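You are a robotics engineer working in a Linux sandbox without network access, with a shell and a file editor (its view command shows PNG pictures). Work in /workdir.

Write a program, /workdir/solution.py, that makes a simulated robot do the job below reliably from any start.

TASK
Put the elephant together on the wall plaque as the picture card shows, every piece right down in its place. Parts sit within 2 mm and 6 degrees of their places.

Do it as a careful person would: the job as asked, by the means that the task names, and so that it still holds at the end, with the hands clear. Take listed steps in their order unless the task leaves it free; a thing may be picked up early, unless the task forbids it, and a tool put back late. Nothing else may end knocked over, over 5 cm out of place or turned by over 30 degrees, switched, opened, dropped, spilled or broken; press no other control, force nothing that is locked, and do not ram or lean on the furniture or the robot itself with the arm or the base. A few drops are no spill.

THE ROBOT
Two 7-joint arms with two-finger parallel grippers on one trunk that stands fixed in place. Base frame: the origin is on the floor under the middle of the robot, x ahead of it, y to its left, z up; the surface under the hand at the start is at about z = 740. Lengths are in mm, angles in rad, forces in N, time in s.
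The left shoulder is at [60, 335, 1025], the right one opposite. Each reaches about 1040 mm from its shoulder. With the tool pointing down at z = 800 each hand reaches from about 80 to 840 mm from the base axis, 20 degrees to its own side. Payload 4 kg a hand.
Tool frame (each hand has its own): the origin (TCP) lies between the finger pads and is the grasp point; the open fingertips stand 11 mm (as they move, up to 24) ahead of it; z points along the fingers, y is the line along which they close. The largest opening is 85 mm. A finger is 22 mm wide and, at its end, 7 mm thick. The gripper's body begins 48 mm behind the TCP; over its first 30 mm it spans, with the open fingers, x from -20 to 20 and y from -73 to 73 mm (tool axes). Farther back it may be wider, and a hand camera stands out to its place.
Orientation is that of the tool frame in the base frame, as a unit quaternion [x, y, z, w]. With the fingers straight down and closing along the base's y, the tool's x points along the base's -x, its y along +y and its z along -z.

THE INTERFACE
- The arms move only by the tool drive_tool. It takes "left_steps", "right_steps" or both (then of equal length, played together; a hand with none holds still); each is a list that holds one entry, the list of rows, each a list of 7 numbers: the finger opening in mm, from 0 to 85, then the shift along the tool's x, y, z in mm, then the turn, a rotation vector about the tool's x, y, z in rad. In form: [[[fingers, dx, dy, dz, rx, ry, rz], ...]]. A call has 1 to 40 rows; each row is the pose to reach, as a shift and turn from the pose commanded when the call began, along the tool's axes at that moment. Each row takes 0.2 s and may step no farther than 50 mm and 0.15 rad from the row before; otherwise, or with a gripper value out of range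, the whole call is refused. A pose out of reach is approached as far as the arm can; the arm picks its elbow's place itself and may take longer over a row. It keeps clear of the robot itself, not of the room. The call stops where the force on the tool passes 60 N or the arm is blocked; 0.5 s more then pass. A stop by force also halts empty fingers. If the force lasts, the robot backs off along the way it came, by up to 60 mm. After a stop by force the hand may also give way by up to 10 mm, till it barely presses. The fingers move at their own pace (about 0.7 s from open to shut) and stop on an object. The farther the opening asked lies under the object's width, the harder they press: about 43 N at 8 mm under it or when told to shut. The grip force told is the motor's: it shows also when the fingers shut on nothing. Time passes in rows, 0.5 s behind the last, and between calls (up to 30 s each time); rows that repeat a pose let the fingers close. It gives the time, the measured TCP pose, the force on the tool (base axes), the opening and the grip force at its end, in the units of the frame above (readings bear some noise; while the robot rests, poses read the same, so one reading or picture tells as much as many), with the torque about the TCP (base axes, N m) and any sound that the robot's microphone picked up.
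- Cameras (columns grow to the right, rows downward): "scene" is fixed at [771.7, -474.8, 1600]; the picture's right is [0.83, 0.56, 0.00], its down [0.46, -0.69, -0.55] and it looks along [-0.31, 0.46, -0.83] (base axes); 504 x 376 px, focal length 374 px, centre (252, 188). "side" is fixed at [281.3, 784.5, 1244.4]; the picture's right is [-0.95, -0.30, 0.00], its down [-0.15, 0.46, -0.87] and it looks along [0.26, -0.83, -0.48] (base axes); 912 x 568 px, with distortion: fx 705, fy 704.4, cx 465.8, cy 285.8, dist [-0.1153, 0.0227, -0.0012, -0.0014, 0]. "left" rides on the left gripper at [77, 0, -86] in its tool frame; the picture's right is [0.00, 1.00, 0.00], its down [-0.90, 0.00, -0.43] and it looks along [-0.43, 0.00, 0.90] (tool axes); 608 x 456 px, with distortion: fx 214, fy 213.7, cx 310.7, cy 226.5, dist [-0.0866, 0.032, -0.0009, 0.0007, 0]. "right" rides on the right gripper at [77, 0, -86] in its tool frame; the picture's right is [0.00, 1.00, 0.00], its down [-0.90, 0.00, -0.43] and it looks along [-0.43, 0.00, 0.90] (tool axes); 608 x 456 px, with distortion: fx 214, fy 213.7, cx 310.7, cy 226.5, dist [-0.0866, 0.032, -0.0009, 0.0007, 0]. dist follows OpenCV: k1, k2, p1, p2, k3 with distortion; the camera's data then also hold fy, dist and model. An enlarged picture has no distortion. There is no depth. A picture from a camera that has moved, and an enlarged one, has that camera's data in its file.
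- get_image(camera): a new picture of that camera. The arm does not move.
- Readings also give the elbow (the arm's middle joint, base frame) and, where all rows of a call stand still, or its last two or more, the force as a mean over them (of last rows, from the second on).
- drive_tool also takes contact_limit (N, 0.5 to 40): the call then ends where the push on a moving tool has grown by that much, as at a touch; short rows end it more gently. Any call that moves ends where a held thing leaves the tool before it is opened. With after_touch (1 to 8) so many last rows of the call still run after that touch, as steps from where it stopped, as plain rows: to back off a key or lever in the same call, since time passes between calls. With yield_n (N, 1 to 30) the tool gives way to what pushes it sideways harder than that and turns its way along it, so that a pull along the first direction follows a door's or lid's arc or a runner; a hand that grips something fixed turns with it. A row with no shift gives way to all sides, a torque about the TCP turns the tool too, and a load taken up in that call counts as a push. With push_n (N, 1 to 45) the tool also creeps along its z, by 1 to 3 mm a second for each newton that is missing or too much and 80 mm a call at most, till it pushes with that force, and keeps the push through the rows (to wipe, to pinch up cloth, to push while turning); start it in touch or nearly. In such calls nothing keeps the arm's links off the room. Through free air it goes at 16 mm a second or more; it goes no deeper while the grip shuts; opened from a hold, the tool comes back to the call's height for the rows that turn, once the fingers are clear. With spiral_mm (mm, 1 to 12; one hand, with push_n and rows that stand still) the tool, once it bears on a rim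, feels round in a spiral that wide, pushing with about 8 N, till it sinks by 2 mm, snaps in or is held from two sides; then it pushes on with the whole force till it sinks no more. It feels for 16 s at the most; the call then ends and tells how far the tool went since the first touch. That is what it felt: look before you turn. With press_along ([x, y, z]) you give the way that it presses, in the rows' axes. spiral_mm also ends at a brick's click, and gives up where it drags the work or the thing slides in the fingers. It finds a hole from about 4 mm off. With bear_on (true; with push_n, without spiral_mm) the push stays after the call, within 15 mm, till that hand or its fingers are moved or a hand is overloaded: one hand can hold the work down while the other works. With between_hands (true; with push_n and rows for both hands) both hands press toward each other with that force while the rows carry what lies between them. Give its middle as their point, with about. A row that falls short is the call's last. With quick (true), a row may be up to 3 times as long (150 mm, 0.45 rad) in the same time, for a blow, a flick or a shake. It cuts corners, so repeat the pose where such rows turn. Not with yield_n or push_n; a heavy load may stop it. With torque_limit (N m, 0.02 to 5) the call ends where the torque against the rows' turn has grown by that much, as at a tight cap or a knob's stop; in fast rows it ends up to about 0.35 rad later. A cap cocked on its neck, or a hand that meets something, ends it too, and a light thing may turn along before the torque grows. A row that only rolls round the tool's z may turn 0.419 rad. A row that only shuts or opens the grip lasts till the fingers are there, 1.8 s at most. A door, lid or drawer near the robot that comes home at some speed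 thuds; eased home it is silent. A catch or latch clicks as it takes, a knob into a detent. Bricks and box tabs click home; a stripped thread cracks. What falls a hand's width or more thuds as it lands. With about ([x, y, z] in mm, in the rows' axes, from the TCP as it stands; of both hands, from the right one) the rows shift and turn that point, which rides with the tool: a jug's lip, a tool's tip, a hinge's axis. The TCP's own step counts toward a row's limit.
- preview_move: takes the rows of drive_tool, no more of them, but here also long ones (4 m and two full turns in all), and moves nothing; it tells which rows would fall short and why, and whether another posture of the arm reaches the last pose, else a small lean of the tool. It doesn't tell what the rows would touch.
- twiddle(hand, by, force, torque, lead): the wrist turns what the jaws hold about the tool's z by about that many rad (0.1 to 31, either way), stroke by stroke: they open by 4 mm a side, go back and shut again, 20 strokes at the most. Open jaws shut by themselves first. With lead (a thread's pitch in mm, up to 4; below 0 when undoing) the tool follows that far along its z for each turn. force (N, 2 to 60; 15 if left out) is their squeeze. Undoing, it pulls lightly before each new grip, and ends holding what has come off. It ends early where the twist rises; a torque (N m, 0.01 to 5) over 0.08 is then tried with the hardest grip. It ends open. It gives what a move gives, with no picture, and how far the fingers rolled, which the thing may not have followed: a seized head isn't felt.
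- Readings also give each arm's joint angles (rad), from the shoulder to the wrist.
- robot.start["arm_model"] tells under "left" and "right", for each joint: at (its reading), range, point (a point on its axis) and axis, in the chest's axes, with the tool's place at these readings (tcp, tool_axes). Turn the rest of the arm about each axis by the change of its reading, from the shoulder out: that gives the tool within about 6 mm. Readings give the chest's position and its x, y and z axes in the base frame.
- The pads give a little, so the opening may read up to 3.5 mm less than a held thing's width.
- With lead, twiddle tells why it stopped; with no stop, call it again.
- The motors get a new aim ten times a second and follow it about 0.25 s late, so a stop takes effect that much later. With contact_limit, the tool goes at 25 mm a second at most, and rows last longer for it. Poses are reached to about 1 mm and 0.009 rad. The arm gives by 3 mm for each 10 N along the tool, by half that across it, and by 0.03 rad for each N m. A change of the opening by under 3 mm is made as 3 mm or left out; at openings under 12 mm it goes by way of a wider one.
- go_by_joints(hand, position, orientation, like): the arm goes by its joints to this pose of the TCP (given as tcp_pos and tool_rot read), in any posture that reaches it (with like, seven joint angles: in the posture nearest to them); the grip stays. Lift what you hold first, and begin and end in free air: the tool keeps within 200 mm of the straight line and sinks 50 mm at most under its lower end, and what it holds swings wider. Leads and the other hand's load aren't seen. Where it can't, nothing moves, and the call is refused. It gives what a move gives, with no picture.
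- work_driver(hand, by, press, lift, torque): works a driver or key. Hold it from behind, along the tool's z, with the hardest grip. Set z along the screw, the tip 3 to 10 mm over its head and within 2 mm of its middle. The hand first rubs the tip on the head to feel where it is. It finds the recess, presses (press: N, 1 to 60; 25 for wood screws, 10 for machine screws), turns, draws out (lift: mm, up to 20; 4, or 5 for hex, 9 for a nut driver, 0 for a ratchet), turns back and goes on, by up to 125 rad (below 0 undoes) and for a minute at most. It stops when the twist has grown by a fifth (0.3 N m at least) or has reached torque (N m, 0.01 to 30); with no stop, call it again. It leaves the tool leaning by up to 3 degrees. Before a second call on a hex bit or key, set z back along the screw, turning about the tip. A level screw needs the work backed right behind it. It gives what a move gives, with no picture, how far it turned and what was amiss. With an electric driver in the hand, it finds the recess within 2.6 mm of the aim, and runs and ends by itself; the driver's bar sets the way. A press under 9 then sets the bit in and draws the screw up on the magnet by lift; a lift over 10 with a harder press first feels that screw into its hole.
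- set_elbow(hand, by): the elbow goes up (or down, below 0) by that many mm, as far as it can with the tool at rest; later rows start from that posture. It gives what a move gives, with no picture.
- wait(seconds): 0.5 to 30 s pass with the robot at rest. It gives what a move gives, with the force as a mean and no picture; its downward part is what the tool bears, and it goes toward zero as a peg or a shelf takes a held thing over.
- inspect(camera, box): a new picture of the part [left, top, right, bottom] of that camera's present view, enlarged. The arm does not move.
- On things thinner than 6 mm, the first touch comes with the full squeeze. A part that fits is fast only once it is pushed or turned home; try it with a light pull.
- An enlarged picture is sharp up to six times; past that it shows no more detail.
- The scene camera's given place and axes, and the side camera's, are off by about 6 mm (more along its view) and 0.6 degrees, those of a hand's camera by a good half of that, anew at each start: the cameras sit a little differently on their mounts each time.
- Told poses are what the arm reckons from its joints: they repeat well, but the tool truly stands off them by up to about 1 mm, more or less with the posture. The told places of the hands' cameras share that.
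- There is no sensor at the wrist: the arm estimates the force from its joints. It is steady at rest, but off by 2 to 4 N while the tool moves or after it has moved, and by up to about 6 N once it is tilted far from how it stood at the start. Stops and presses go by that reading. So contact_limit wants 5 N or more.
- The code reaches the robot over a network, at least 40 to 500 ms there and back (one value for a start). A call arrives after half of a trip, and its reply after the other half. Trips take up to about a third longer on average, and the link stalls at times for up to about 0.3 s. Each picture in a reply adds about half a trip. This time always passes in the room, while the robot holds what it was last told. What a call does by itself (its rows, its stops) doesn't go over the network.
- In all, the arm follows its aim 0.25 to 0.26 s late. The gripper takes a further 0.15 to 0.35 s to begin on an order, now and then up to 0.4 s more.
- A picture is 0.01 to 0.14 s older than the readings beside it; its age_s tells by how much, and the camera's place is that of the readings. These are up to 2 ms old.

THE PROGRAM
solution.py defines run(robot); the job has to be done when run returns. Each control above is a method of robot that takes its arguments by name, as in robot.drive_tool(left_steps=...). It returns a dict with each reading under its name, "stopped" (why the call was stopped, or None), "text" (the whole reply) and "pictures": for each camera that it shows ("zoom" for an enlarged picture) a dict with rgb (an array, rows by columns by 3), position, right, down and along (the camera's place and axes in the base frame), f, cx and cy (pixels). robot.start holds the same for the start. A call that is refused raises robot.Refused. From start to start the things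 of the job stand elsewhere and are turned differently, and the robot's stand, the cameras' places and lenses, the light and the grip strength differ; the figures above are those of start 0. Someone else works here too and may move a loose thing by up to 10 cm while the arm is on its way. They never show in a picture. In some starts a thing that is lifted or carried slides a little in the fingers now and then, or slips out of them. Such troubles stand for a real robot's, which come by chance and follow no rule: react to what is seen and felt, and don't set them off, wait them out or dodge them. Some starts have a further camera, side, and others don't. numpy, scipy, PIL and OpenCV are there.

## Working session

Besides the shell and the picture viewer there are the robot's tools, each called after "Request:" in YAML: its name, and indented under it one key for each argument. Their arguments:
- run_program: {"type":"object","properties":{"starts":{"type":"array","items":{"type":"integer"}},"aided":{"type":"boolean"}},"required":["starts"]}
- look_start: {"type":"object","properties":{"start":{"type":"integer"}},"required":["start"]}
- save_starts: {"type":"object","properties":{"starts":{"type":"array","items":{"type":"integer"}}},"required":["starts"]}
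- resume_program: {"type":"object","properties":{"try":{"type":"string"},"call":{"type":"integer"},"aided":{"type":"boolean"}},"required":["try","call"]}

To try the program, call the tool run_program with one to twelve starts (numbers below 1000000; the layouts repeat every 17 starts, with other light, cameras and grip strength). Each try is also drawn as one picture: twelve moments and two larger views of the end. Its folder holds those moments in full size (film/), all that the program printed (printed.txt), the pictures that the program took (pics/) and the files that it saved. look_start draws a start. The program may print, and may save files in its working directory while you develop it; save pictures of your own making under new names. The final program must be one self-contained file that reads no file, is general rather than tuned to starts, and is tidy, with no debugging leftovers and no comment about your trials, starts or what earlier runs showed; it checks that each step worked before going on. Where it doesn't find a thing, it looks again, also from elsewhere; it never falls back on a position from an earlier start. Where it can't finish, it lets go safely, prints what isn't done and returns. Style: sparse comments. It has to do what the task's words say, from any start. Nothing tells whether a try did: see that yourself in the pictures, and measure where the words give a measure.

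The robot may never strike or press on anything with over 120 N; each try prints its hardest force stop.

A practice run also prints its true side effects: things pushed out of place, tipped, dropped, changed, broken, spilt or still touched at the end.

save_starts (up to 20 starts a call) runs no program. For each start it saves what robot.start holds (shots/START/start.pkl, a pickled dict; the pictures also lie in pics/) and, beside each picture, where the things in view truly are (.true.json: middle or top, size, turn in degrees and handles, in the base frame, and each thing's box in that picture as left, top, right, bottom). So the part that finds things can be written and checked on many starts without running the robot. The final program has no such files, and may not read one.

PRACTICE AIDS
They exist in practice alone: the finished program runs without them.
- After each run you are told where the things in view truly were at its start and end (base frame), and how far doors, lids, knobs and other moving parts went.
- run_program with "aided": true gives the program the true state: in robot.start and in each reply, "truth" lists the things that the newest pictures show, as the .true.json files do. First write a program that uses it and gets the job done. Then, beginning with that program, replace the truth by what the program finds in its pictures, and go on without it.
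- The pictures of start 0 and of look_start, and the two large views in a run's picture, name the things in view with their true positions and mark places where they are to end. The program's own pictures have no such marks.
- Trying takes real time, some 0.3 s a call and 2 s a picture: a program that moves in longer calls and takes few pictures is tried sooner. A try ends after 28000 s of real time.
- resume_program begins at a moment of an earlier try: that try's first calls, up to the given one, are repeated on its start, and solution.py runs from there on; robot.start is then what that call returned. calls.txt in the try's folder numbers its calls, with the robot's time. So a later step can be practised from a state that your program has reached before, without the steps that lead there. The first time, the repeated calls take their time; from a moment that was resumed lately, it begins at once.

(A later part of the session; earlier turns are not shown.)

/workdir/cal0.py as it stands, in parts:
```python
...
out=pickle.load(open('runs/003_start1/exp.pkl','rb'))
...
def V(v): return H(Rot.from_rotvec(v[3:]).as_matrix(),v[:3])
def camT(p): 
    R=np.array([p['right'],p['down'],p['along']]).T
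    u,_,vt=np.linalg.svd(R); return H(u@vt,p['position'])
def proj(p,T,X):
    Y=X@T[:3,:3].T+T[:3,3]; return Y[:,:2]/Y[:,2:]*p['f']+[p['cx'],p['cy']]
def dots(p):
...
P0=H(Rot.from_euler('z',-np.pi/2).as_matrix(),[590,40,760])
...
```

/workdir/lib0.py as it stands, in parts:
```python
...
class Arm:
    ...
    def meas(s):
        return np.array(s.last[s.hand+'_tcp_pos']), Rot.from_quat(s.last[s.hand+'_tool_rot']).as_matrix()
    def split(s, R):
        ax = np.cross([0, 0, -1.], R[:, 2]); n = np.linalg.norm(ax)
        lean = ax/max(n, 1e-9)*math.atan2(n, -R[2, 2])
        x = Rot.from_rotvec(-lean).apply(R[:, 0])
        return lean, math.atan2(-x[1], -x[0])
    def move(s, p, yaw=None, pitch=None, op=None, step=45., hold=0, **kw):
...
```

View /workdir/v/a.png

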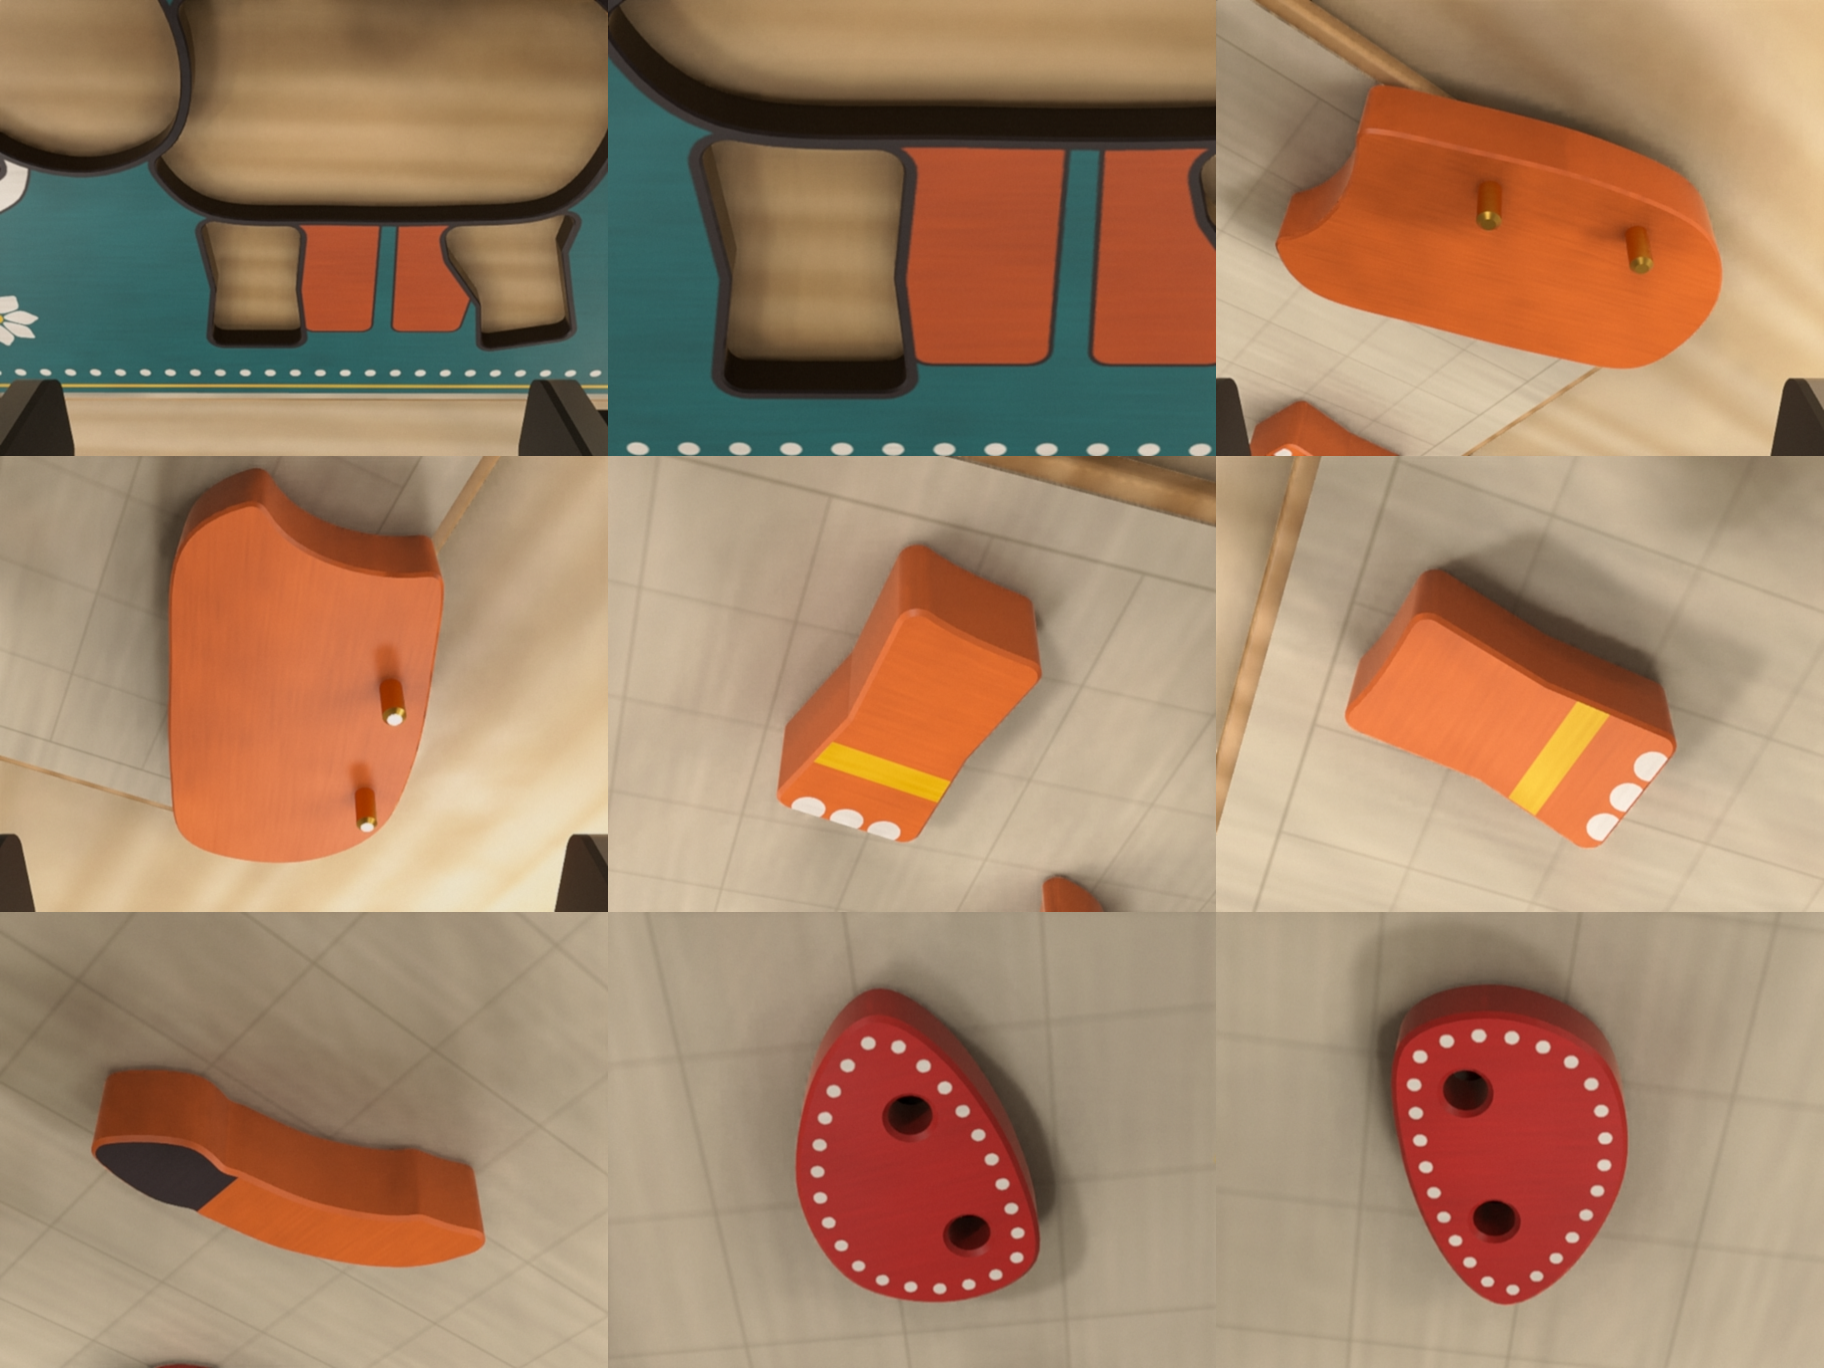

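View /workdir/v/b.png

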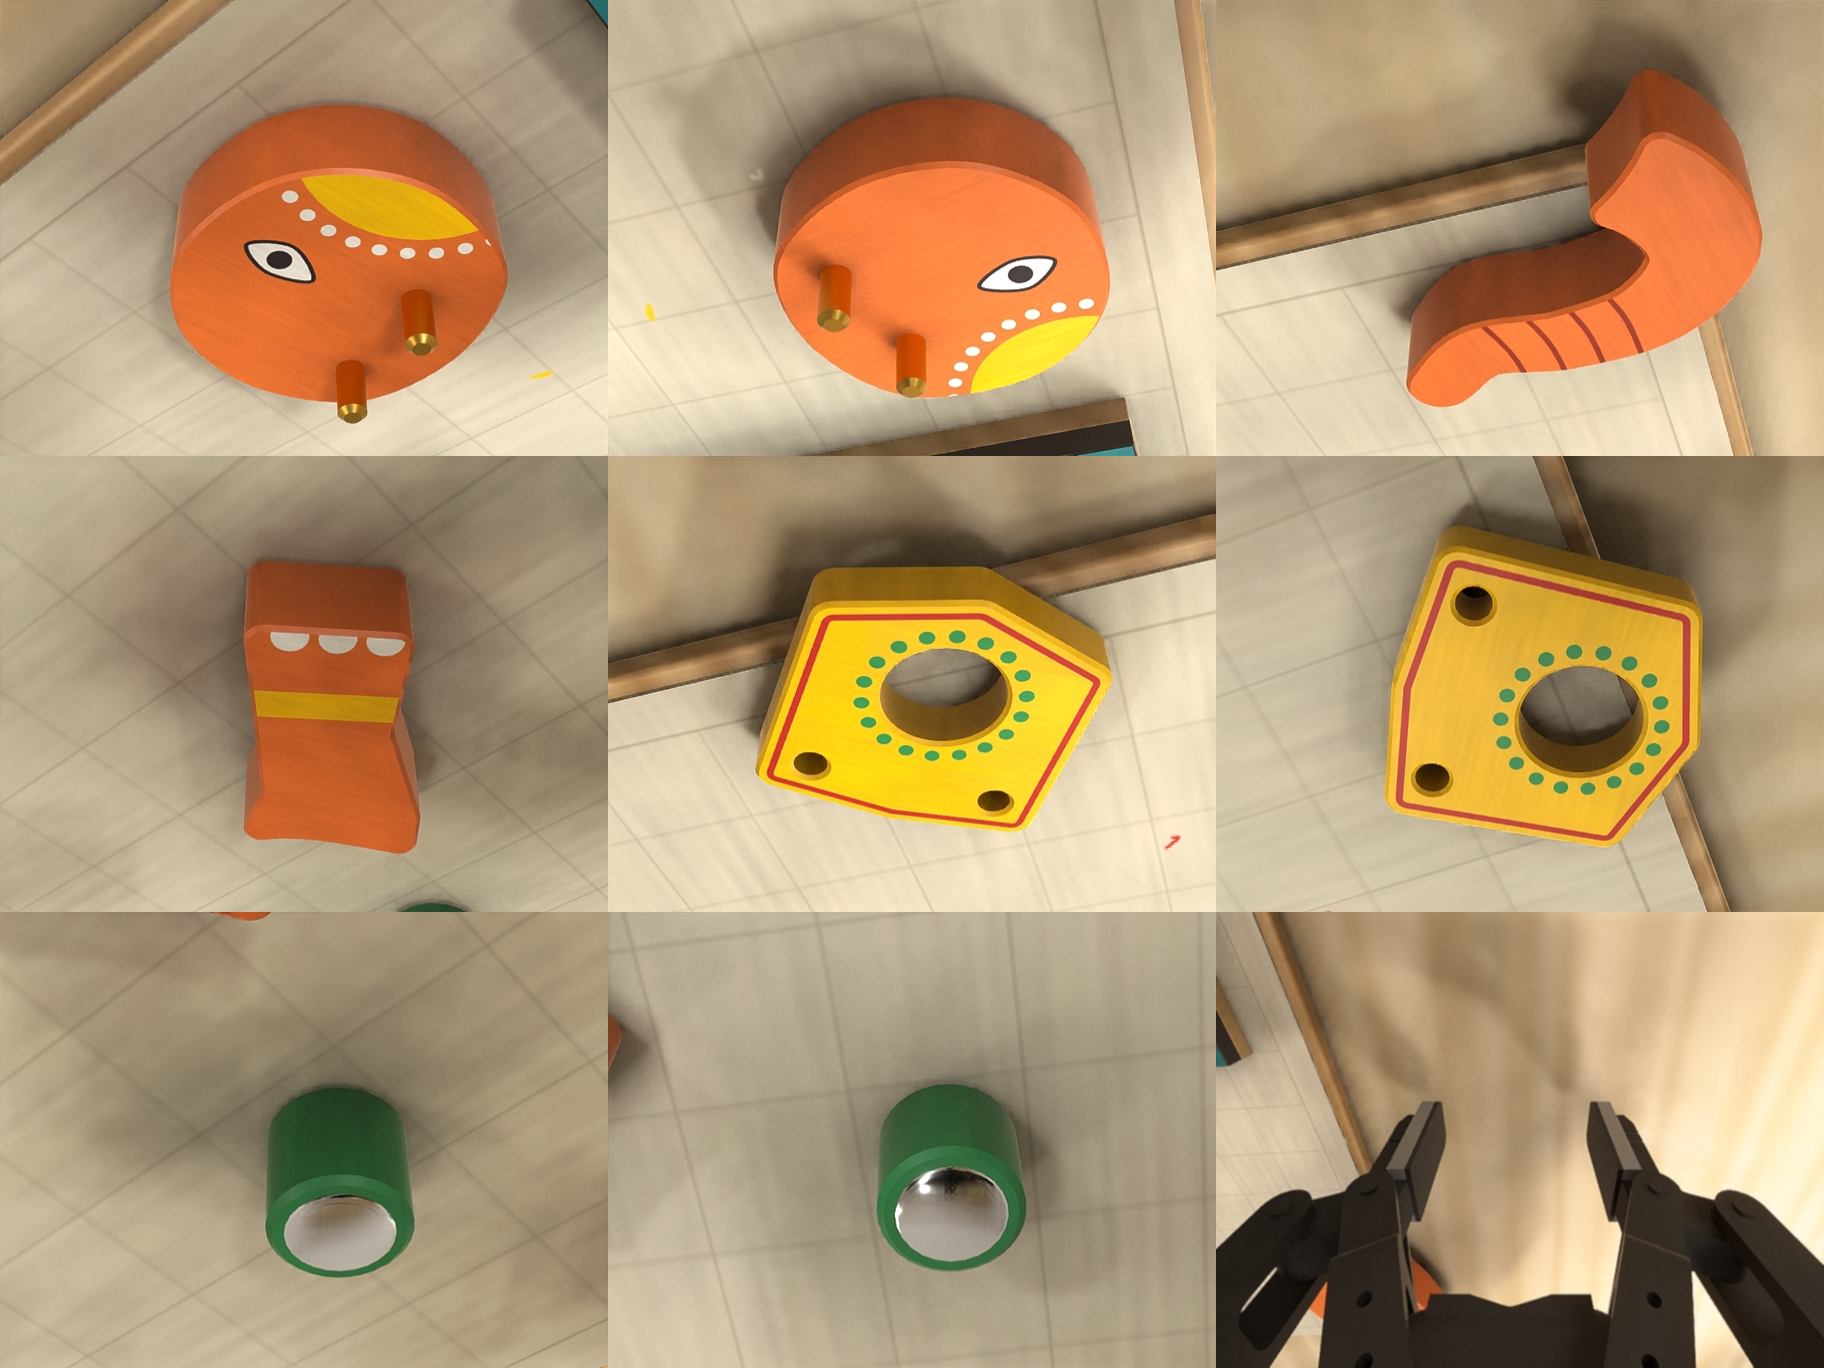

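```bash
cd /workdir; cat > cal3.py <<'EOF'
exec(open('cal0.py').read().split('G=np.array')[0])
G=np.array([[x,y,0] for y in(-78,78) for x in np.linspace(-113,113,29)],float)
_,MOUNT,PL=pickle.load(open('cal2.pkl','rb'))
out+=pickle.load(open('runs/005_start1/exp.pkl','rb'))
for hand in('left','right'):
  ids=[i for i,o in enumerate(out) if o[1]==hand and o[0] in('plaque','pocket')]
  D={i:dots(out[i][2]['pictures']['zoom']) for i in ids}
  ids=[i for i in ids if len(D[i])>8]
  for rep in range(2):
    obs=[]
    for i in ids:
        p=out[i][2]['pictures']['zoom']; d=D[i]; C=camT(p)
        q=proj(p,np.linalg.inv(C@V(MOUNT[hand]))@PL[hand],G)
        DD=np.linalg.norm(q[:,None]-d[None],axis=2); ok=DD.min(1)<3.5*p['f']/360
        obs.append((p,C,G[ok],d[DD.argmin(1)][ok]))
    def res(v):
        r=[]
        for k,(p,C,X,u) in enumerate(obs):
            e=v[12+6*k:18+6*k]
            r.append((proj(p,np.linalg.inv(C@V(v[:6])@V(e))@P0@V(v[6:12]),X)-.5-u).ravel()/0.1)
            r.append(e/[.15,.15,.15,.0004,.0004,.0004])
        return np.concatenate(r+[v[:6]/[4,4,4,.006,.006,.006]])
    s=least_squares(res,np.r_[MOUNT[hand],np.zeros(6+6*len(obs))],x_scale='jac',loss='soft_l1')
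    MOUNT[hand]=s.x[:6]; PL[hand]=P0@V(s.x[6:12])
    print(hand,[len(o[2]) for o in obs],np.sqrt(np.mean(s.fun**2)),s.x[:3],np.degrees(s.x[3:6]),s.x[6:9],np.degrees(s.x[9:12]))
  print(s.x[12:].reshape(-1,6)*[1,1,1,1000,1000,1000])
  for k,i in enumerate(ids):
    out[i][2]['Tp']=np.linalg.inv(obs[k][1]@V(s.x[:6])@V(s.x[12+6*k:18+6*k]))@PL[hand]
for o in out:
    o[2]['Tb']=np.linalg.inv(camT(o[2]['pictures']['zoom'])@V(MOUNT[o[1]]))
pickle.dump((out,MOUNT,PL),open('cal3.pkl','wb'))
EOF
python3 cal3.py
```

```text
left [53, 55, 57, 53, 50, 50, 54, 57, 14, 14, 15, 17, 13, 15, 54, 58, 32, 53, 56, 24] 0.49397848923909726 [ 2.029 -1.157  4.451] [-0.193 -0.174 -0.001] [0.768 0.168 1.585] [ 0.012 -0.024  0.045]
left [53, 55, 57, 53, 50, 50, 54, 57, 14, 14, 15, 17, 13, 15, 54, 58, 32, 53, 56, 24] 0.493978501151645 [ 2.029 -1.157  4.451] [-0.193 -0.174 -0.001] [0.768 0.168 1.585] [ 0.012 -0.024  0.045]
[[-0.036 -0.033 -0.149 -0.551  0.076  0.041]
 [-0.063  0.046 -0.138 -0.357 -0.173 -0.052]
 [ 0.103  0.024  0.123 -0.063  0.182  0.345]
 [-0.067 -0.079 -0.067 -0.01  -0.056  0.117]
 [ 0.034 -0.075 -0.147 -0.699  0.049 -0.074]
 [ 0.052 -0.038 -0.115  0.177  0.327 -0.056]
 [ 0.143 -0.081 -0.124 -0.166 -0.089 -0.006]
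 [ 0.005 -0.112  0.062 -0.076 -0.249  0.164]
 [ 0.097 -0.003 -0.059 -0.01   0.108  0.075]
 [-0.259  0.12   0.05  -0.14  -0.183 -0.043]
 [ 0.227 -0.093  0.115  0.123  0.13  -0.093]
 [-0.169 -0.145  0.097  0.095 -0.137 -0.094]
 [-0.023  0.116  0.038 -0.106 -0.023  0.028]
 [-0.042 -0.032  0.129 -0.002 -0.046  0.002]
 [-0.039 -0.04  -0.001  0.084 -0.068 -0.02 ]
 [ 0.011  0.008 -0.021  0.754  0.08  -0.045]
 [-0.017  0.07   0.129  0.137 -0.02  -0.328]
 [ 0.042  0.172  0.005  0.667  0.041  0.019]
 [ 0.094  0.067 -0.082  0.645  0.096 -0.004]
 [-0.127  0.211  0.146 -0.16  -0.031  0.045]]
right [45, 53, 57, 50, 53, 49, 51, 45, 52, 56, 43, 53, 52] 0.5576295159918724 [-5.198 -1.978 -1.349] [-0.109  0.049  0.432] [0.226 0.401 0.79 ] [ 0.066 -0.019  0.04 ]
right [45, 53, 57, 50, 53, 49, 51, 45, 52, 56, 43, 53, 52] 0.5576294223508287 [-5.198 -1.978 -1.349] [-0.109  0.049  0.432] [0.226 0.401 0.79 ] [ 0.066 -0.019  0.04 ]
[[ 0.005 -0.028 -0.091 -0.587  0.154 -0.158]
 [ 0.012  0.035  0.07   0.028  0.161  0.131]
 [ 0.037 -0.063  0.04  -0.12  -0.044 -0.276]
 [ 0.017  0.079 -0.013 -0.117 -0.343 -0.338]
 [-0.2   -0.07  -0.162 -0.285 -0.038  0.361]
 [ 0.109 -0.09  -0.002  0.258  0.33   0.108]
 [-0.153  0.069 -0.091 -0.027 -0.119  0.345]
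 [ 0.061  0.024  0.085 -0.279  0.039  0.262]
 [-0.075  0.018  0.043 -0.07  -0.22  -0.023]
 [-0.137 -0.001 -0.094  1.067 -0.109 -0.287]
 [-0.055 -0.024 -0.099 -0.262 -0.071 -0.127]
 [ 0.2    0.014  0.33   1.485  0.124 -0.096]
 [ 0.157  0.027  0.107  0.534  0.13   0.159]]
```

View /workdir/v/c.png

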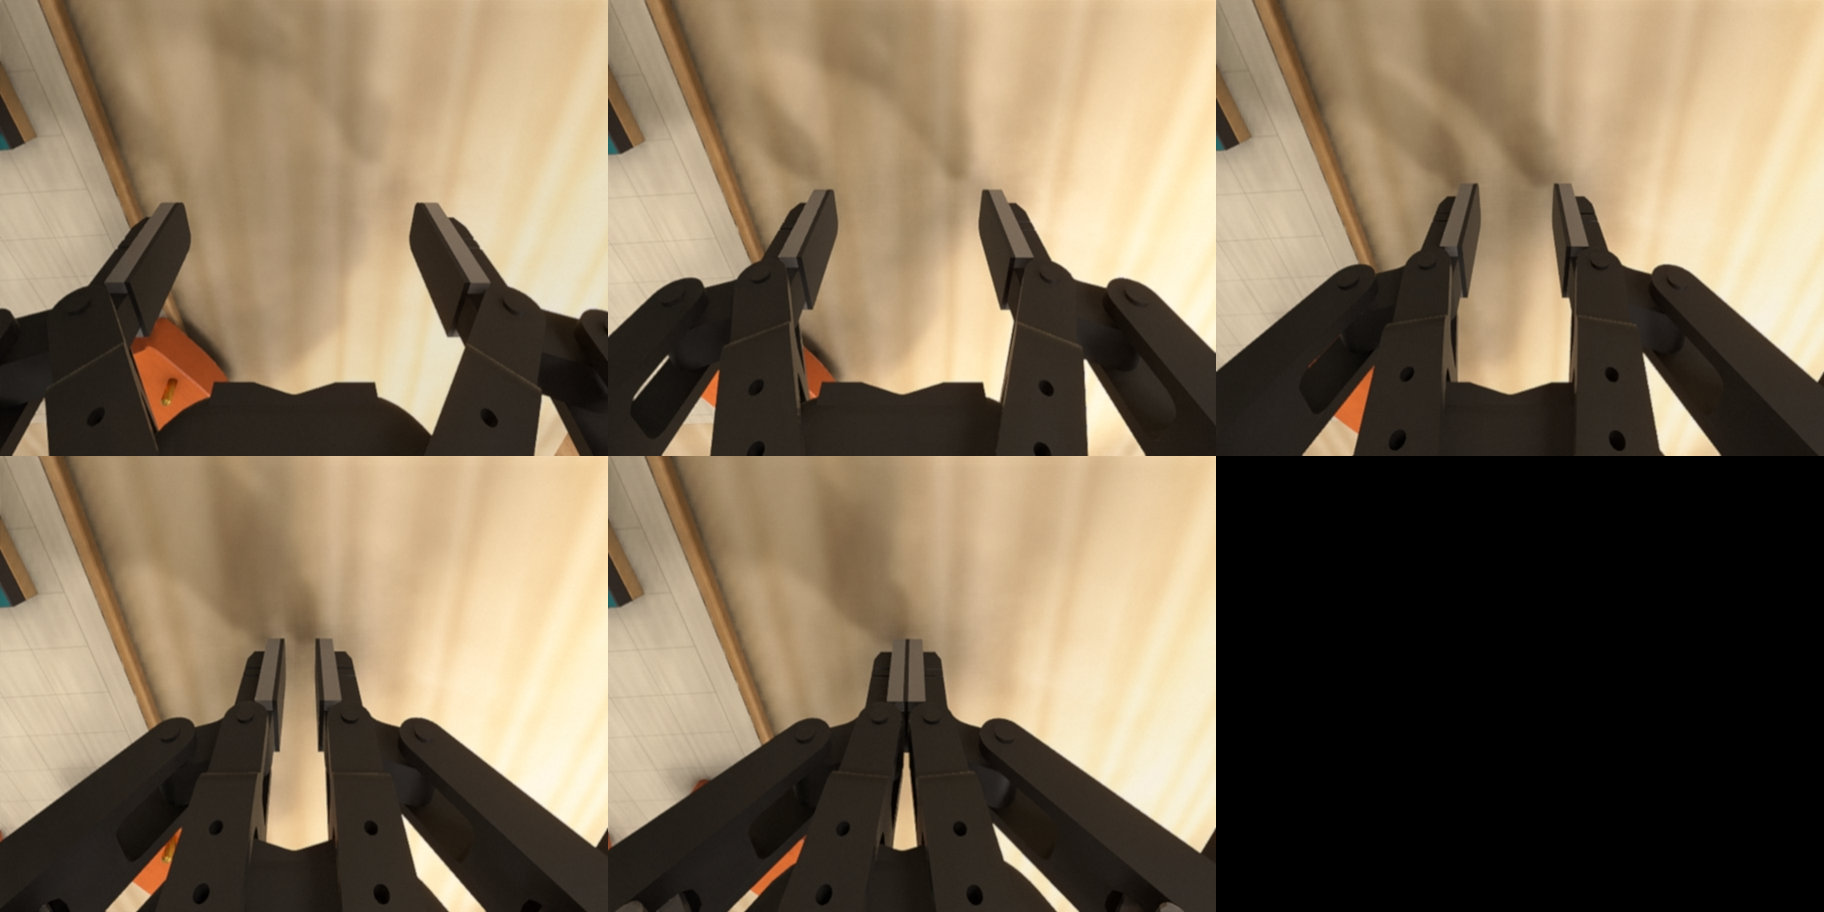

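```bash
cd /workdir; cat > exp4.py <<'EOF'
def run(robot):
    np.set_printoptions(suppress=True, precision=2, linewidth=170)
    L = Arm(robot, 'left')
    L.move([590, 60, 830], 1.6, 0, hold=2)
    p0, R0 = L.meas()
    cum = np.zeros(6)
    def go(d, n=1, hold=1, **kw):
        nonlocal cum
        d = np.array(d, float)
        rows = [[85, *(d*k/n)] for k in range(1, n+1)]
        rows += [rows[-1]]*hold
        r = robot.drive_tool(left_steps=[[list(map(float, x)) for x in rows]], **kw); L.last = r
        cum += d
        p, R = L.meas()
        e = np.r_[R0.T@(p-p0), Rot.from_matrix(R0.T@R).as_rotvec()]-cum
        print(d[:3], d[3:]*1000, kw, 'err', e[:3], e[3:]*1000, r['left_joint angles'])
    for i in range(4): go([0]*6)
    for i in range(6): go([0.3, 0, 0, 0, 0, 0])
    for i in range(6): go([-0.3, 0, 0, 0, 0, 0])
    for i in range(6): go([0, 0.3, 0, 0, 0, 0])
    for i in range(4): go([0, 0, 0, 0, 0, 0.004])
    for i in range(4):
        go([0, 0, 10, 0, 0, 0], 4)
        go([0, 0, -10, 0, 0, 0], 4)
    for i in range(4):
        go([0, 0, 10, 0, 0, 0], 4, 0, contact_limit=8)
        go([0, 0, -10, 0, 0, 0], 1, 0)
    for i in range(6): go([0, 0, 2, 0, 0, 0], 1, 0, contact_limit=8)
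    for i in range(3):
        r = robot.wait(seconds=1); print(r['left_tcp_pos'], r['left_tool_rot'])
EOF
cat lib0.py exp4.py > solution.py
```

```text
(no output)
```

Request:
run_program:
  starts: [1]
  aided: true

```text
start 1: the program ran to its end; ended at 64 s after 52 calls; force stops 0; side effects: none; picture: runs/006_start1/film.png
truly, at the start (base frame, mm): body piece middle [489.0, 318.0, 762.0], turned 108.0 degrees; head piece middle [523.0, -143.0, 762.0], turned 11.0 degrees; trunk piece middle [499.0, -290.0, 756.0], turned -80.0 degrees; front leg piece middle [610.0, 336.0, 756.0], turned -10.0 degrees; hind leg piece middle [658.0, -164.0, 756.0], turned -148.0 degrees; tail piece middle [667.0, 259.0, 756.0], turned -2.0 degrees; ear piece middle [744.0, 300.0, 753.0], turned -171.0 degrees; saddle cloth piece middle [621.0, -284.0, 753.0], turned -34.0 degrees; mirror boss middle [728.0, -195.0, 757.0], turned -54.0 degrees; wall plaque middle [590.0, 40.0, 754.0], turned -90.0 degrees; cream project board middle [640.0, 40.0, 744.0], turned -90.0 degrees
truly, at the end (base frame, mm): body piece middle [489.0, 318.0, 762.0], turned 108.0 degrees; head piece middle [523.0, -143.0, 762.0], turned 11.0 degrees; trunk piece middle [499.0, -290.0, 756.0], turned -80.0 degrees; front leg piece middle [610.0, 336.0, 756.0], turned -10.0 degrees; hind leg piece middle [658.0, -164.0, 756.0], turned -148.0 degrees; tail piece middle [667.0, 259.0, 756.0], turned -2.0 degrees; ear piece middle [744.0, 300.0, 753.0], turned -171.0 degrees; saddle cloth piece middle [621.0, -284.0, 753.0], turned -34.0 degrees; mirror boss middle [728.0, -195.0, 757.0], turned -54.0 degrees; wall plaque middle [590.0, 40.0, 754.0], turned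 -90.0 degrees; cream project board middle [640.0, 40.0, 744.0], turned -90.0 degrees; picture card middle [922.0, 34.0, 873.0], turned -91.0 degrees
 [0. 0. 0.] {} err [ 0.24  0.42 -0.3 ] [-1.38 -1.42  0.97] [0.325, 0.909, -0.302, 1.223, 0.278, 1.049, 0.902]
[  0.   0. -10.] [0. 0. 0.] {} err [ 0.03  0.4  -0.2 ] [0.01 0.01 0.97] [0.323, 0.895, -0.305, 1.216, 0.274, 1.068, 0.906]
[ 0.  0. 10.] [0. 0. 0.] {} err [-0.07  0.81  0.1 ] [-1.38 -1.42  0.97] [0.325, 0.908, -0.302, 1.227, 0.278, 1.047, 0.902]
[  0.   0. -10.] [0. 0. 0.] {} err [-0.08  0.7  -0.5 ] [0.01 0.01 0.97] [0.323, 0.894, -0.305, 1.218, 0.274, 1.068, 0.906]
[ 0.  0. 10.] [0. 0. 0.] {'contact_limit': 8} err [-0.06  0.71  0.6 ] [-1.38 -1.42  0.97] [0.325, 0.909, -0.302, 1.227, 0.278, 1.047, 0.902]
[  0.   0. -10.] [0. 0. 0.] {} err [ 0.02  0.7  -0.2 ] [0.01 0.01 0.97] [0.323, 0.895, -0.305, 1.218, 0.274, 1.068, 0.904]
[ 0.  0. 10.] [0. 0. 0.] {'contact_limit': 8} err [0.13 1.02 0.7 ] [-1.38 -1.42  0.97] [0.325, 0.909, -0.302, 1.227, 0.278, 1.047, 0.901]
[  0.   0. -10.] [0. 0. 0.] {} err [-0.97  0.27 -0.3 ] [0.01 0.01 0.97] [0.321, 0.895, -0.305, 1.218, 0.274, 1.068, 0.906]
[ 0.  0. 10.] [0. 0. 0.] {'contact_limit': 8} err [-0.45  0.3   0.2 ] [-1.38 -1.42  0.97] [0.323, 0.909, -0.304, 1.223, 0.278, 1.049, 0.902]
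[  0.   0. -10.] [0. 0. 0.] {} err [-0.46  0.29  0.1 ] [0.01 0.01 0.97] [0.321, 0.895, -0.305, 1.218, 0.274, 1.068, 0.906]
[ 0.  0. 10.] [0. 0. 0.] {'contact_limit': 8} err [-0.36  0.61  0.8 ] [-1.38 -1.42  0.97] [0.323, 0.909, -0.304, 1.227, 0.278, 1.047, 0.902]
[  0.   0. -10.] [0. 0. 0.] {} err [-0.08  0.6  -0.3 ] [0.01 0.01 2.39] [0.323, 0.895, -0.305, 1.218, 0.274, 1.068, 0.904]
[0. 0. 2.] [0. 0. 0.] {'contact_limit': 8} err [0.03 0.6  0.1 ] [-1.38 -1.42  0.97] [0.323, 0.899, -0.305, 1.218, 0.276, 1.065, 0.904]
[0. 0. 2.] [0. 0. 0.] {'contact_limit': 8} err [-0.17  0.6   0.2 ] [-1.38 -1.42  0.97] [0.323, 0.901, -0.305, 1.22, 0.276, 1.061, 0.904]
[0. 0. 2.] [0. 0. 0.] {'contact_limit': 8} err [-0.07  0.61 -0.1 ] [-1.38 -1.42  0.97] [0.323, 0.904, -0.304, 1.222, 0.278, 1.056, 0.902]
[0. 0. 2.] [0. 0. 0.] {'contact_limit': 8} err [-0.17  0.71  0.3 ] [-1.38 -1.42  0.97] [0.323, 0.906, -0.304, 1.223, 0.278, 1.051, 0.902]
[0. 0. 2.] [0. 0. 0.] {'contact_limit': 8} err [-0.06  0.71 -0.8 ] [0.01 0.01 0.97] [0.323, 0.908, -0.304, 1.225, 0.278, 1.049, 0.902]
[0. 0. 2.] [0. 0. 0.] {'contact_limit': 8} err [ 0.24  0.52 -0.4 ] [0.01 0.01 0.97] [0.325, 0.911, -0.302, 1.227, 0.279, 1.044, 0.901]
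[588.3, 59.4, 817.8] [0.712, -0.702, 0.0, -0.001]
[588.2, 59.4, 817.8] [0.712, -0.702, 0.0, -0.001]
[588.2, 59.4, 817.8] [0.712, -0.702, 0.0, -0.001]
```

```bash
cd /workdir; cat runs/006_start1/printed.txt | cut -c1-200; python3 -c "
import pickle,numpy as np
from scipy.spatial.transform import Rotation as Rot
np.set_printoptions(suppress=True,precision=3,linewidth=160)
for s in range(0,17,2):
    d=pickle.load(open(f'shots/{s}/start.pkl','rb'))
    for h in('left','right'):
        R=Rot.from_quat(d[h+'_tool_rot']).as_matrix(); p=d['pictures'][h]
        print(s,h,R.T@(p['position']-d[h+'_tcp_pos']),R.T@p['along'],p['f'],p['cx'],p['cy'],p['dist'],p['rgb'].shape)
"
```

```text
left to [590.  60. 830.] 1.6 0 err [ 0.6 -0.3 -0.2] [ 0. -0.  0.] [0.325, 0.899, -0.3, 1.208, 0.271, 1.073, 0.894] 85.3 [0.1, 1.0, 1.5] None []
[0. 0. 0.] [0. 0. 0.] {} err [-0.1 -0.  -0.2] [0. 0. 0.] [0.325, 0.899, -0.3, 1.208, 0.271, 1.073, 0.894]
[0. 0. 0.] [0. 0. 0.] {} err [-0.1  0.1 -0.1] [0. 0. 0.] [0.325, 0.899, -0.3, 1.208, 0.271, 1.073, 0.894]
[0. 0. 0.] [0. 0. 0.] {} err [-0.1 -0.  -0.1] [0. 0. 0.] [0.325, 0.899, -0.3, 1.208, 0.271, 1.073, 0.894]
[0. 0. 0.] [0. 0. 0.] {} err [-0.1  0.1 -0.1] [0. 0. 0.] [0.325, 0.899, -0.3, 1.208, 0.271, 1.073, 0.894]
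[0.3 0.  0. ] [0. 0. 0.] {} err [-0.4 -0.  -0.1] [0. 0. 0.] [0.325, 0.899, -0.3, 1.208, 0.271, 1.073, 0.894]
[0.3 0.  0. ] [0. 0. 0.] {} err [-0.34  1.21 -0.2 ] [0. 0. 0.] [0.325, 0.897, -0.3, 1.211, 0.271, 1.072, 0.892]
[0.3 0.  0. ] [0. 0. 0.] {} err [-0.64  1.21 -0.1 ] [0. 0. 0.] [0.325, 0.897, -0.3, 1.211, 0.271, 1.072, 0.892]
[0.3 0.  0. ] [0. 0. 0.] {} err [-0.02  0.64  0.2 ] [-1.39 -1.44  0.  ] [0.326, 0.901, -0.3, 1.208, 0.271, 1.073, 0.892]
[0.3 0.  0. ] [0. 0. 0.] {} err [-0.32  0.64  0.1 ] [0. 0. 0.] [0.326, 0.899, -0.3, 1.208, 0.271, 1.073, 0.892]
[0.3 0.  0. ] [0. 0. 0.] {} err [-0.72  0.63  0.1 ] [0. 0. 0.] [0.326, 0.899, -0.3, 1.208, 0.271, 1.073, 0.892]
[-0.3  0.   0. ] [0. 0. 0.] {} err [-0.32  0.64  0.1 ] [0. 0. 0.] [0.326, 0.899, -0.3, 1.208, 0.271, 1.073, 0.892]
[-0.3  0.   0. ] [0. 0. 0.] {} err [-0.12  0.63  0.1 ] [0. 0. 0.] [0.326, 0.899, -0.3, 1.208, 0.271, 1.073, 0.892]
[-0.3  0.   0. ] [0. 0. 0.] {} err [0.28 0.64 0.1 ] [0. 0. 0.] [0.326, 0.899, -0.3, 1.208, 0.271, 1.073, 0.892]
[-0.3  0.   0. ] [0. 0. 0.] {} err [-0.43  1.01 -0.  ] [0. 0. 0.] [0.325, 0.897, -0.3, 1.211, 0.271, 1.072, 0.892]
[-0.3  0.   0. ] [0. 0. 0.] {} err [-0.13  1.01  0.1 ] [0. 0. 0.] [0.325, 0.897, -0.3, 1.211, 0.271, 1.072, 0.892]
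[-0.3  0.   0. ] [0. 0. 0.] {} err [-0.2  -0.01  0.  ] [0. 0. 0.] [0.325, 0.899, -0.3, 1.208, 0.271, 1.073, 0.894]
[0.  0.3 0. ] [0. 0. 0.] {} err [ 0.47  0.62 -0.  ] [0. 0. 0.] [0.325, 0.897, -0.3, 1.211, 0.271, 1.072, 0.892]
[0.  0.3 0. ] [0. 0. 0.] {} err [ 0.47  0.22 -0.  ] [0. 0. 0.] [0.325, 0.897, -0.3, 1.211, 0.271, 1.072, 0.892]
[0.  0.3 0. ] [0. 0. 0.] {} err [ 0.48 -0.08  0.1 ] [0. 0. 0.] [0.325, 0.897, -0.3, 1.211, 0.271, 1.072, 0.892]
[0.  0.3 0. ] [0. 0. 0.] {} err [-0.65  0.38 -0.1 ] [0. 0. 0.] [0.325, 0.895, -0.302, 1.215, 0.271, 1.07, 0.892]
[0.  0.3 0. ] [0. 0. 0.] {} err [-0.16  0.5  -0.1 ] [0. 0. 0.] [0.325, 0.895, -0.302, 1.216, 0.271, 1.068, 0.89]
[0.  0.3 0. ] [0. 0. 0.] {} err [-0.16  0.2  -0.  ] [0. 0. 0.] [0.325, 0.895, -0.302, 1.216, 0.271, 1.068, 0.89]
[0. 0. 0.] [0. 0. 4.] {} err [-0.16  0.2  -0.1 ] [ 0.  0. -4.] [0.325, 0.895, -0.302, 1.216, 0.271, 1.068, 0.89]
[0. 0. 0.] [0. 0. 4.] {} err [-0.16  0.2  -0.1 ] [0.01 0.01 0.49] [0.325, 0.895, -0.304, 1.216, 0.272, 1.068, 0.899]
[0. 0. 0.] [0. 0. 4.] {} err [-0.16  0.2  -0.1 ] [ 0.01  0.01 -3.51] [0.325, 0.895, -0.304, 1.216, 0.272, 1.068, 0.899]
[0. 0. 0.] [0. 0. 4.] {} err [-0.16  0.2  -0.1 ] [0.01 0.01 0.97] [0.323, 0.895, -0.305, 1.216, 0.274, 1.068, 0.906]
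[ 0.  0. 10.] [0. 0. 0.] {} err [-0.07  0.91  0.1 ] [-1.38 -1.42  0.97] [0.325, 0.908, -0.302, 1.225, 0.278, 1.047, 0.902]
[  0.   0. -10.] [0. 0. 0.] {} err [-0.38  0.79 -0.8 ] [0.01 0.01 0.97] [0.323, 0.894, -0.305, 1.218, 0.274, 1.068, 0.906]
[ 0.  0. 10.] [0. 0. 0.] {} err [-0.07  0.81 -0.2 ] [-1.38 -1.42  0.97] [0.325, 0.908, -0.302, 1.227, 0.278, 1.049, 0.902]
[  0.   0. -10.] [0. 0. 0.] {} err [ 0.13  0.4  -0.4 ] [0.01 0.01 0.97] [0.323, 0.895, -0.305, 1.216, 0.274, 1.068, 0.906]
[ 0.  0. 10.] [0. 0. 0.] {} err [ 0.24  0.42 -0.3 ] [-1.38 -1.42  0.97] [0.325, 0.909, -0.302, 1.223, 0.278, 1.049, 0.902]
[  0.   0. -10.] [0. 0. 0.] {} err [ 0.03  0.4  -0.2 ] [0.01 0.01 0.97] [0.323, 0.895, -0.305, 1.216, 0.274, 1.068, 0.906]
[ 0.  0. 10.] [0. 0. 0.] {} err [-0.07  0.81  0.1 ] [-1.38 -1.42  0.97] [0.325, 0.908, -0.302, 1.227, 0.278, 1.047, 0.902]
[  0.   0. -10.] [0. 0. 0.] {} err [-0.08  0.7  -0.5 ] [0.01 0.01 0.97] [0.323, 0.894, -0.305, 1.218, 0.274, 1.068, 0.906]
[ 0.  0. 10.] [0. 0. 0.] {'contact_limit': 8} err [-0.06  0.71  0.6 ] [-1.38 -1.42  0.97] [0.325, 0.909, -0.302, 1.227, 0.278, 1.047, 0.902]
[  0.   0. -10.] [0. 0. 0.] {} err [ 0.02  0.7  -0.2 ] [0.01 0.01 0.97] [0.323, 0.895, -0.305, 1.218, 0.274, 1.068, 0.904]
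[ 0.  0. 10.] [0. 0. 0.] {'contact_limit': 8} err [0.13 1.02 0.7 ] [-1.38 -1.42  0.97] [0.325, 0.909, -0.302, 1.227, 0.278, 1.047, 0.901]
[  0.   0. -10.] [0. 0. 0.] {} err [-0.97  0.27 -0.3 ] [0.01 0.01 0.97] [0.321, 0.895, -0.305, 1.218, 0.274, 1.068, 0.906]
[ 0.  0. 10.] [0. 0. 0.] {'contact_limit': 8} err [-0.45  0.3   0.2 ] [-1.38 -1.42  0.97] [0.323, 0.909, -0.304, 1.223, 0.278, 1.049, 0.902]
[  0.   0. -10.] [0. 0. 0.] {} err [-0.46  0.29  0.1 ] [0.01 0.01 0.97] [0.321, 0.895, -0.305, 1.218, 0.274, 1.068, 0.906]
[ 0.  0. 10.] [0. 0. 0.] {'contact_limit': 8} err [-0.36  0.61  0.8 ] [-1.38 -1.42  0.97] [0.323, 0.909, -0.304, 1.227, 0.278, 1.047, 0.902]
[  0.   0. -10.] [0. 0. 0.] {} err [-0.08  0.6  -0.3 ] [0.01 0.01 2.39] [0.323, 0.895, -0.305, 1.218, 0.274, 1.068, 0.904]
[0. 0. 2.] [0. 0. 0.] {'contact_limit': 8} err [0.03 0.6  0.1 ] [-1.38 -1.42  0.97] [0.323, 0.899, -0.305, 1.218, 0.276, 1.065, 0.904]
[0. 0. 2.] [0. 0. 0.] {'contact_limit': 8} err [-0.17  0.6   0.2 ] [-1.38 -1.42  0.97] [0.323, 0.901, -0.305, 1.22, 0.276, 1.061, 0.904]
[0. 0. 2.] [0. 0. 0.] {'contact_limit': 8} err [-0.07  0.61 -0.1 ] [-1.38 -1.42  0.97] [0.323, 0.904, -0.304, 1.222, 0.278, 1.056, 0.902]
[0. 0. 2.] [0. 0. 0.] {'contact_limit': 8} err [-0.17  0.71  0.3 ] [-1.38 -1.42  0.97] [0.323, 0.906, -0.304, 1.223, 0.278, 1.051, 0.902]
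[0. 0. 2.] [0. 0. 0.] {'contact_limit': 8} err [-0.06  0.71 -0.8 ] [0.01 0.01 0.97] [0.323, 0.908, -0.304, 1.225, 0.278, 1.049, 0.902]
[0. 0. 2.] [0. 0. 0.] {'contact_limit': 8} err [ 0.24  0.52 -0.4 ] [0.01 0.01 0.97] [0.325, 0.911, -0.302, 1.227, 0.279, 1.044, 0.901]
[588.3, 59.4, 817.8] [0.712, -0.702, 0.0, -0.001]
[588.2, 59.4, 817.8] [0.712, -0.702, 0.0, -0.001]
[588.2, 59.4, 817.8] [0.712, -0.702, 0.0, -0.001]
0 left [ 75.876   0.052 -87.948] [-0.433  0.     0.902] 214.0 310.7 226.5 [-0.087  0.032 -0.001  0.001  0.   ] (456, 608, 3)
0 right [ 76.601  -0.247 -86.4  ] [-0.433  0.001  0.902] 214.0 310.7 226.5 [-0.087  0.032 -0.001  0.001  0.   ] (456, 608, 3)
2 left [ 77.   -0.6 -87.4] [-0.43  -0.     0.903] 214.0 310.7 226.5 [-0.087  0.032 -0.001  0.001  0.   ] (456, 608, 3)
2 right [ 77.1   0.  -86.3] [-0.43   0.     0.902] 214.0 310.7 226.5 [-0.087  0.032 -0.001  0.001  0.   ] (456, 608, 3)
4 left [ 73.9   0.7 -80.7] [-0.431  0.     0.902] 214.0 310.7 226.5 [-0.087  0.032 -0.001  0.001  0.   ] (456, 608, 3)
4 right [ 76.673  -0.026 -86.247] [-0.431  0.001  0.902] 214.0 310.7 226.5 [-0.087  0.032 -0.001  0.001  0.   ] (456, 608, 3)
6 left [ 76.475   0.053 -87.447] [-0.431  0.001  0.902] 214.0 310.7 226.5 [-0.087  0.032 -0.001  0.001  0.   ] (456, 608, 3)
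6 right [ 76.627   0.1   -86.553] [-0.43   0.001  0.903] 214.0 310.7 226.5 [-0.087  0.032 -0.001  0.001  0.   ] (456, 608, 3)
8 left [ 77.1   0.3 -87.5] [-0.43   0.     0.903] 214.0 310.7 226.5 [-0.087  0.032 -0.001  0.001  0.   ] (456, 608, 3)
8 right [ 76.6   0.2 -86.5] [-0.43  -0.     0.903] 214.0 310.7 226.5 [-0.087  0.032 -0.001  0.001  0.   ] (456, 608, 3)
10 left [ 77.401  -0.245 -87.4  ] [-0.431  0.001  0.902] 214.0 310.7 226.5 [-0.087  0.032 -0.001  0.001  0.   ] (456, 608, 3)
10 right [ 77.128  -0.028 -86.255] [-0.431  0.     0.902] 214.0 310.7 226.5 [-0.087  0.032 -0.001  0.001  0.   ] (456, 608, 3)
12 left [ 76.5  -0.7 -87.6] [-0.431 -0.001  0.903] 214.0 310.7 226.5 [-0.087  0.032 -0.001  0.001  0.   ] (456, 608, 3)
12 right [ 77.227  -0.155 -86.555] [-0.43   0.     0.903] 214.0 310.7 226.5 [-0.087  0.032 -0.001  0.001  0.   ] (456, 608, 3)
14 left [ 75.801  -0.548 -88.1  ] [-0.431  0.001  0.903] 214.0 310.7 226.5 [-0.087  0.032 -0.001  0.001  0.   ] (456, 608, 3)
14 right [ 76.927  -0.3   -86.454] [-0.43   0.002  0.903] 214.0 310.7 226.5 [-0.087  0.032 -0.001  0.001  0.   ] (456, 608, 3)
16 left [ 77.3   0.8 -88. ] [-0.43   0.001  0.903] 214.0 310.7 226.5 [-0.087  0.032 -0.001  0.001  0.   ] (456, 608, 3)
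16 right [ 76.627   0.5   -86.453] [-0.43   0.001  0.903] 214.0 310.7 226.5 [-0.087  0.032 -0.001  0.001  0.   ] (456, 608, 3)
```

Request:
save_starts:
  starts: [17,18,19,20,21,22,23,24,25,26,27,28,29,30,31,32,33]

```text
shots/17: start.pkl, pics/000_scene.true.json, pics/000_right.true.json, pics/000_left.true.json, pics/000_side.true.json
shots/18: start.pkl, pics/000_scene.true.json, pics/000_right.true.json, pics/000_left.true.json, pics/000_side.true.json
shots/19: start.pkl, pics/000_scene.true.json, pics/000_right.true.json, pics/000_left.true.json, pics/000_side.true.json
shots/20: start.pkl, pics/000_scene.true.json, pics/000_right.true.json, pics/000_left.true.json, pics/000_side.true.json
shots/21: start.pkl, pics/000_scene.true.json, pics/000_right.true.json, pics/000_left.true.json, pics/000_side.true.json
shots/22: start.pkl, pics/000_scene.true.json, pics/000_right.true.json, pics/000_left.true.json, pics/000_side.true.json
shots/23: start.pkl, pics/000_scene.true.json, pics/000_right.true.json, pics/000_left.true.json, pics/000_side.true.json
shots/24: start.pkl, pics/000_scene.true.json, pics/000_right.true.json, pics/000_left.true.json, pics/000_side.true.json
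shots/25: start.pkl, pics/000_scene.true.json, pics/000_right.true.json, pics/000_left.true.json, pics/000_side.true.json
shots/26: start.pkl, pics/000_scene.true.json, pics/000_right.true.json, pics/000_left.true.json, pics/000_side.true.json
shots/27: start.pkl, pics/000_scene.true.json, pics/000_right.true.json, pics/000_left.true.json, pics/000_side.true.json
shots/28: start.pkl, pics/000_scene.true.json, pics/000_right.true.json, pics/000_left.true.json, pics/000_side.true.json
shots/29: start.pkl, pics/000_scene.true.json, pics/000_right.true.json, pics/000_left.true.json, pics/000_side.true.json
shots/30: start.pkl, pics/000_scene.true.json, pics/000_right.true.json, pics/000_left.true.json, pics/000_side.true.json
shots/31: start.pkl, pics/000_scene.true.json, pics/000_right.true.json, pics/000_left.true.json, pics/000_side.true.json
shots/32: start.pkl, pics/000_scene.true.json, pics/000_right.true.json, pics/000_left.true.json, pics/000_side.true.json
shots/33: start.pkl, pics/000_scene.true.json, pics/000_right.true.json, pics/000_left.true.json, pics/000_side.true.json
```

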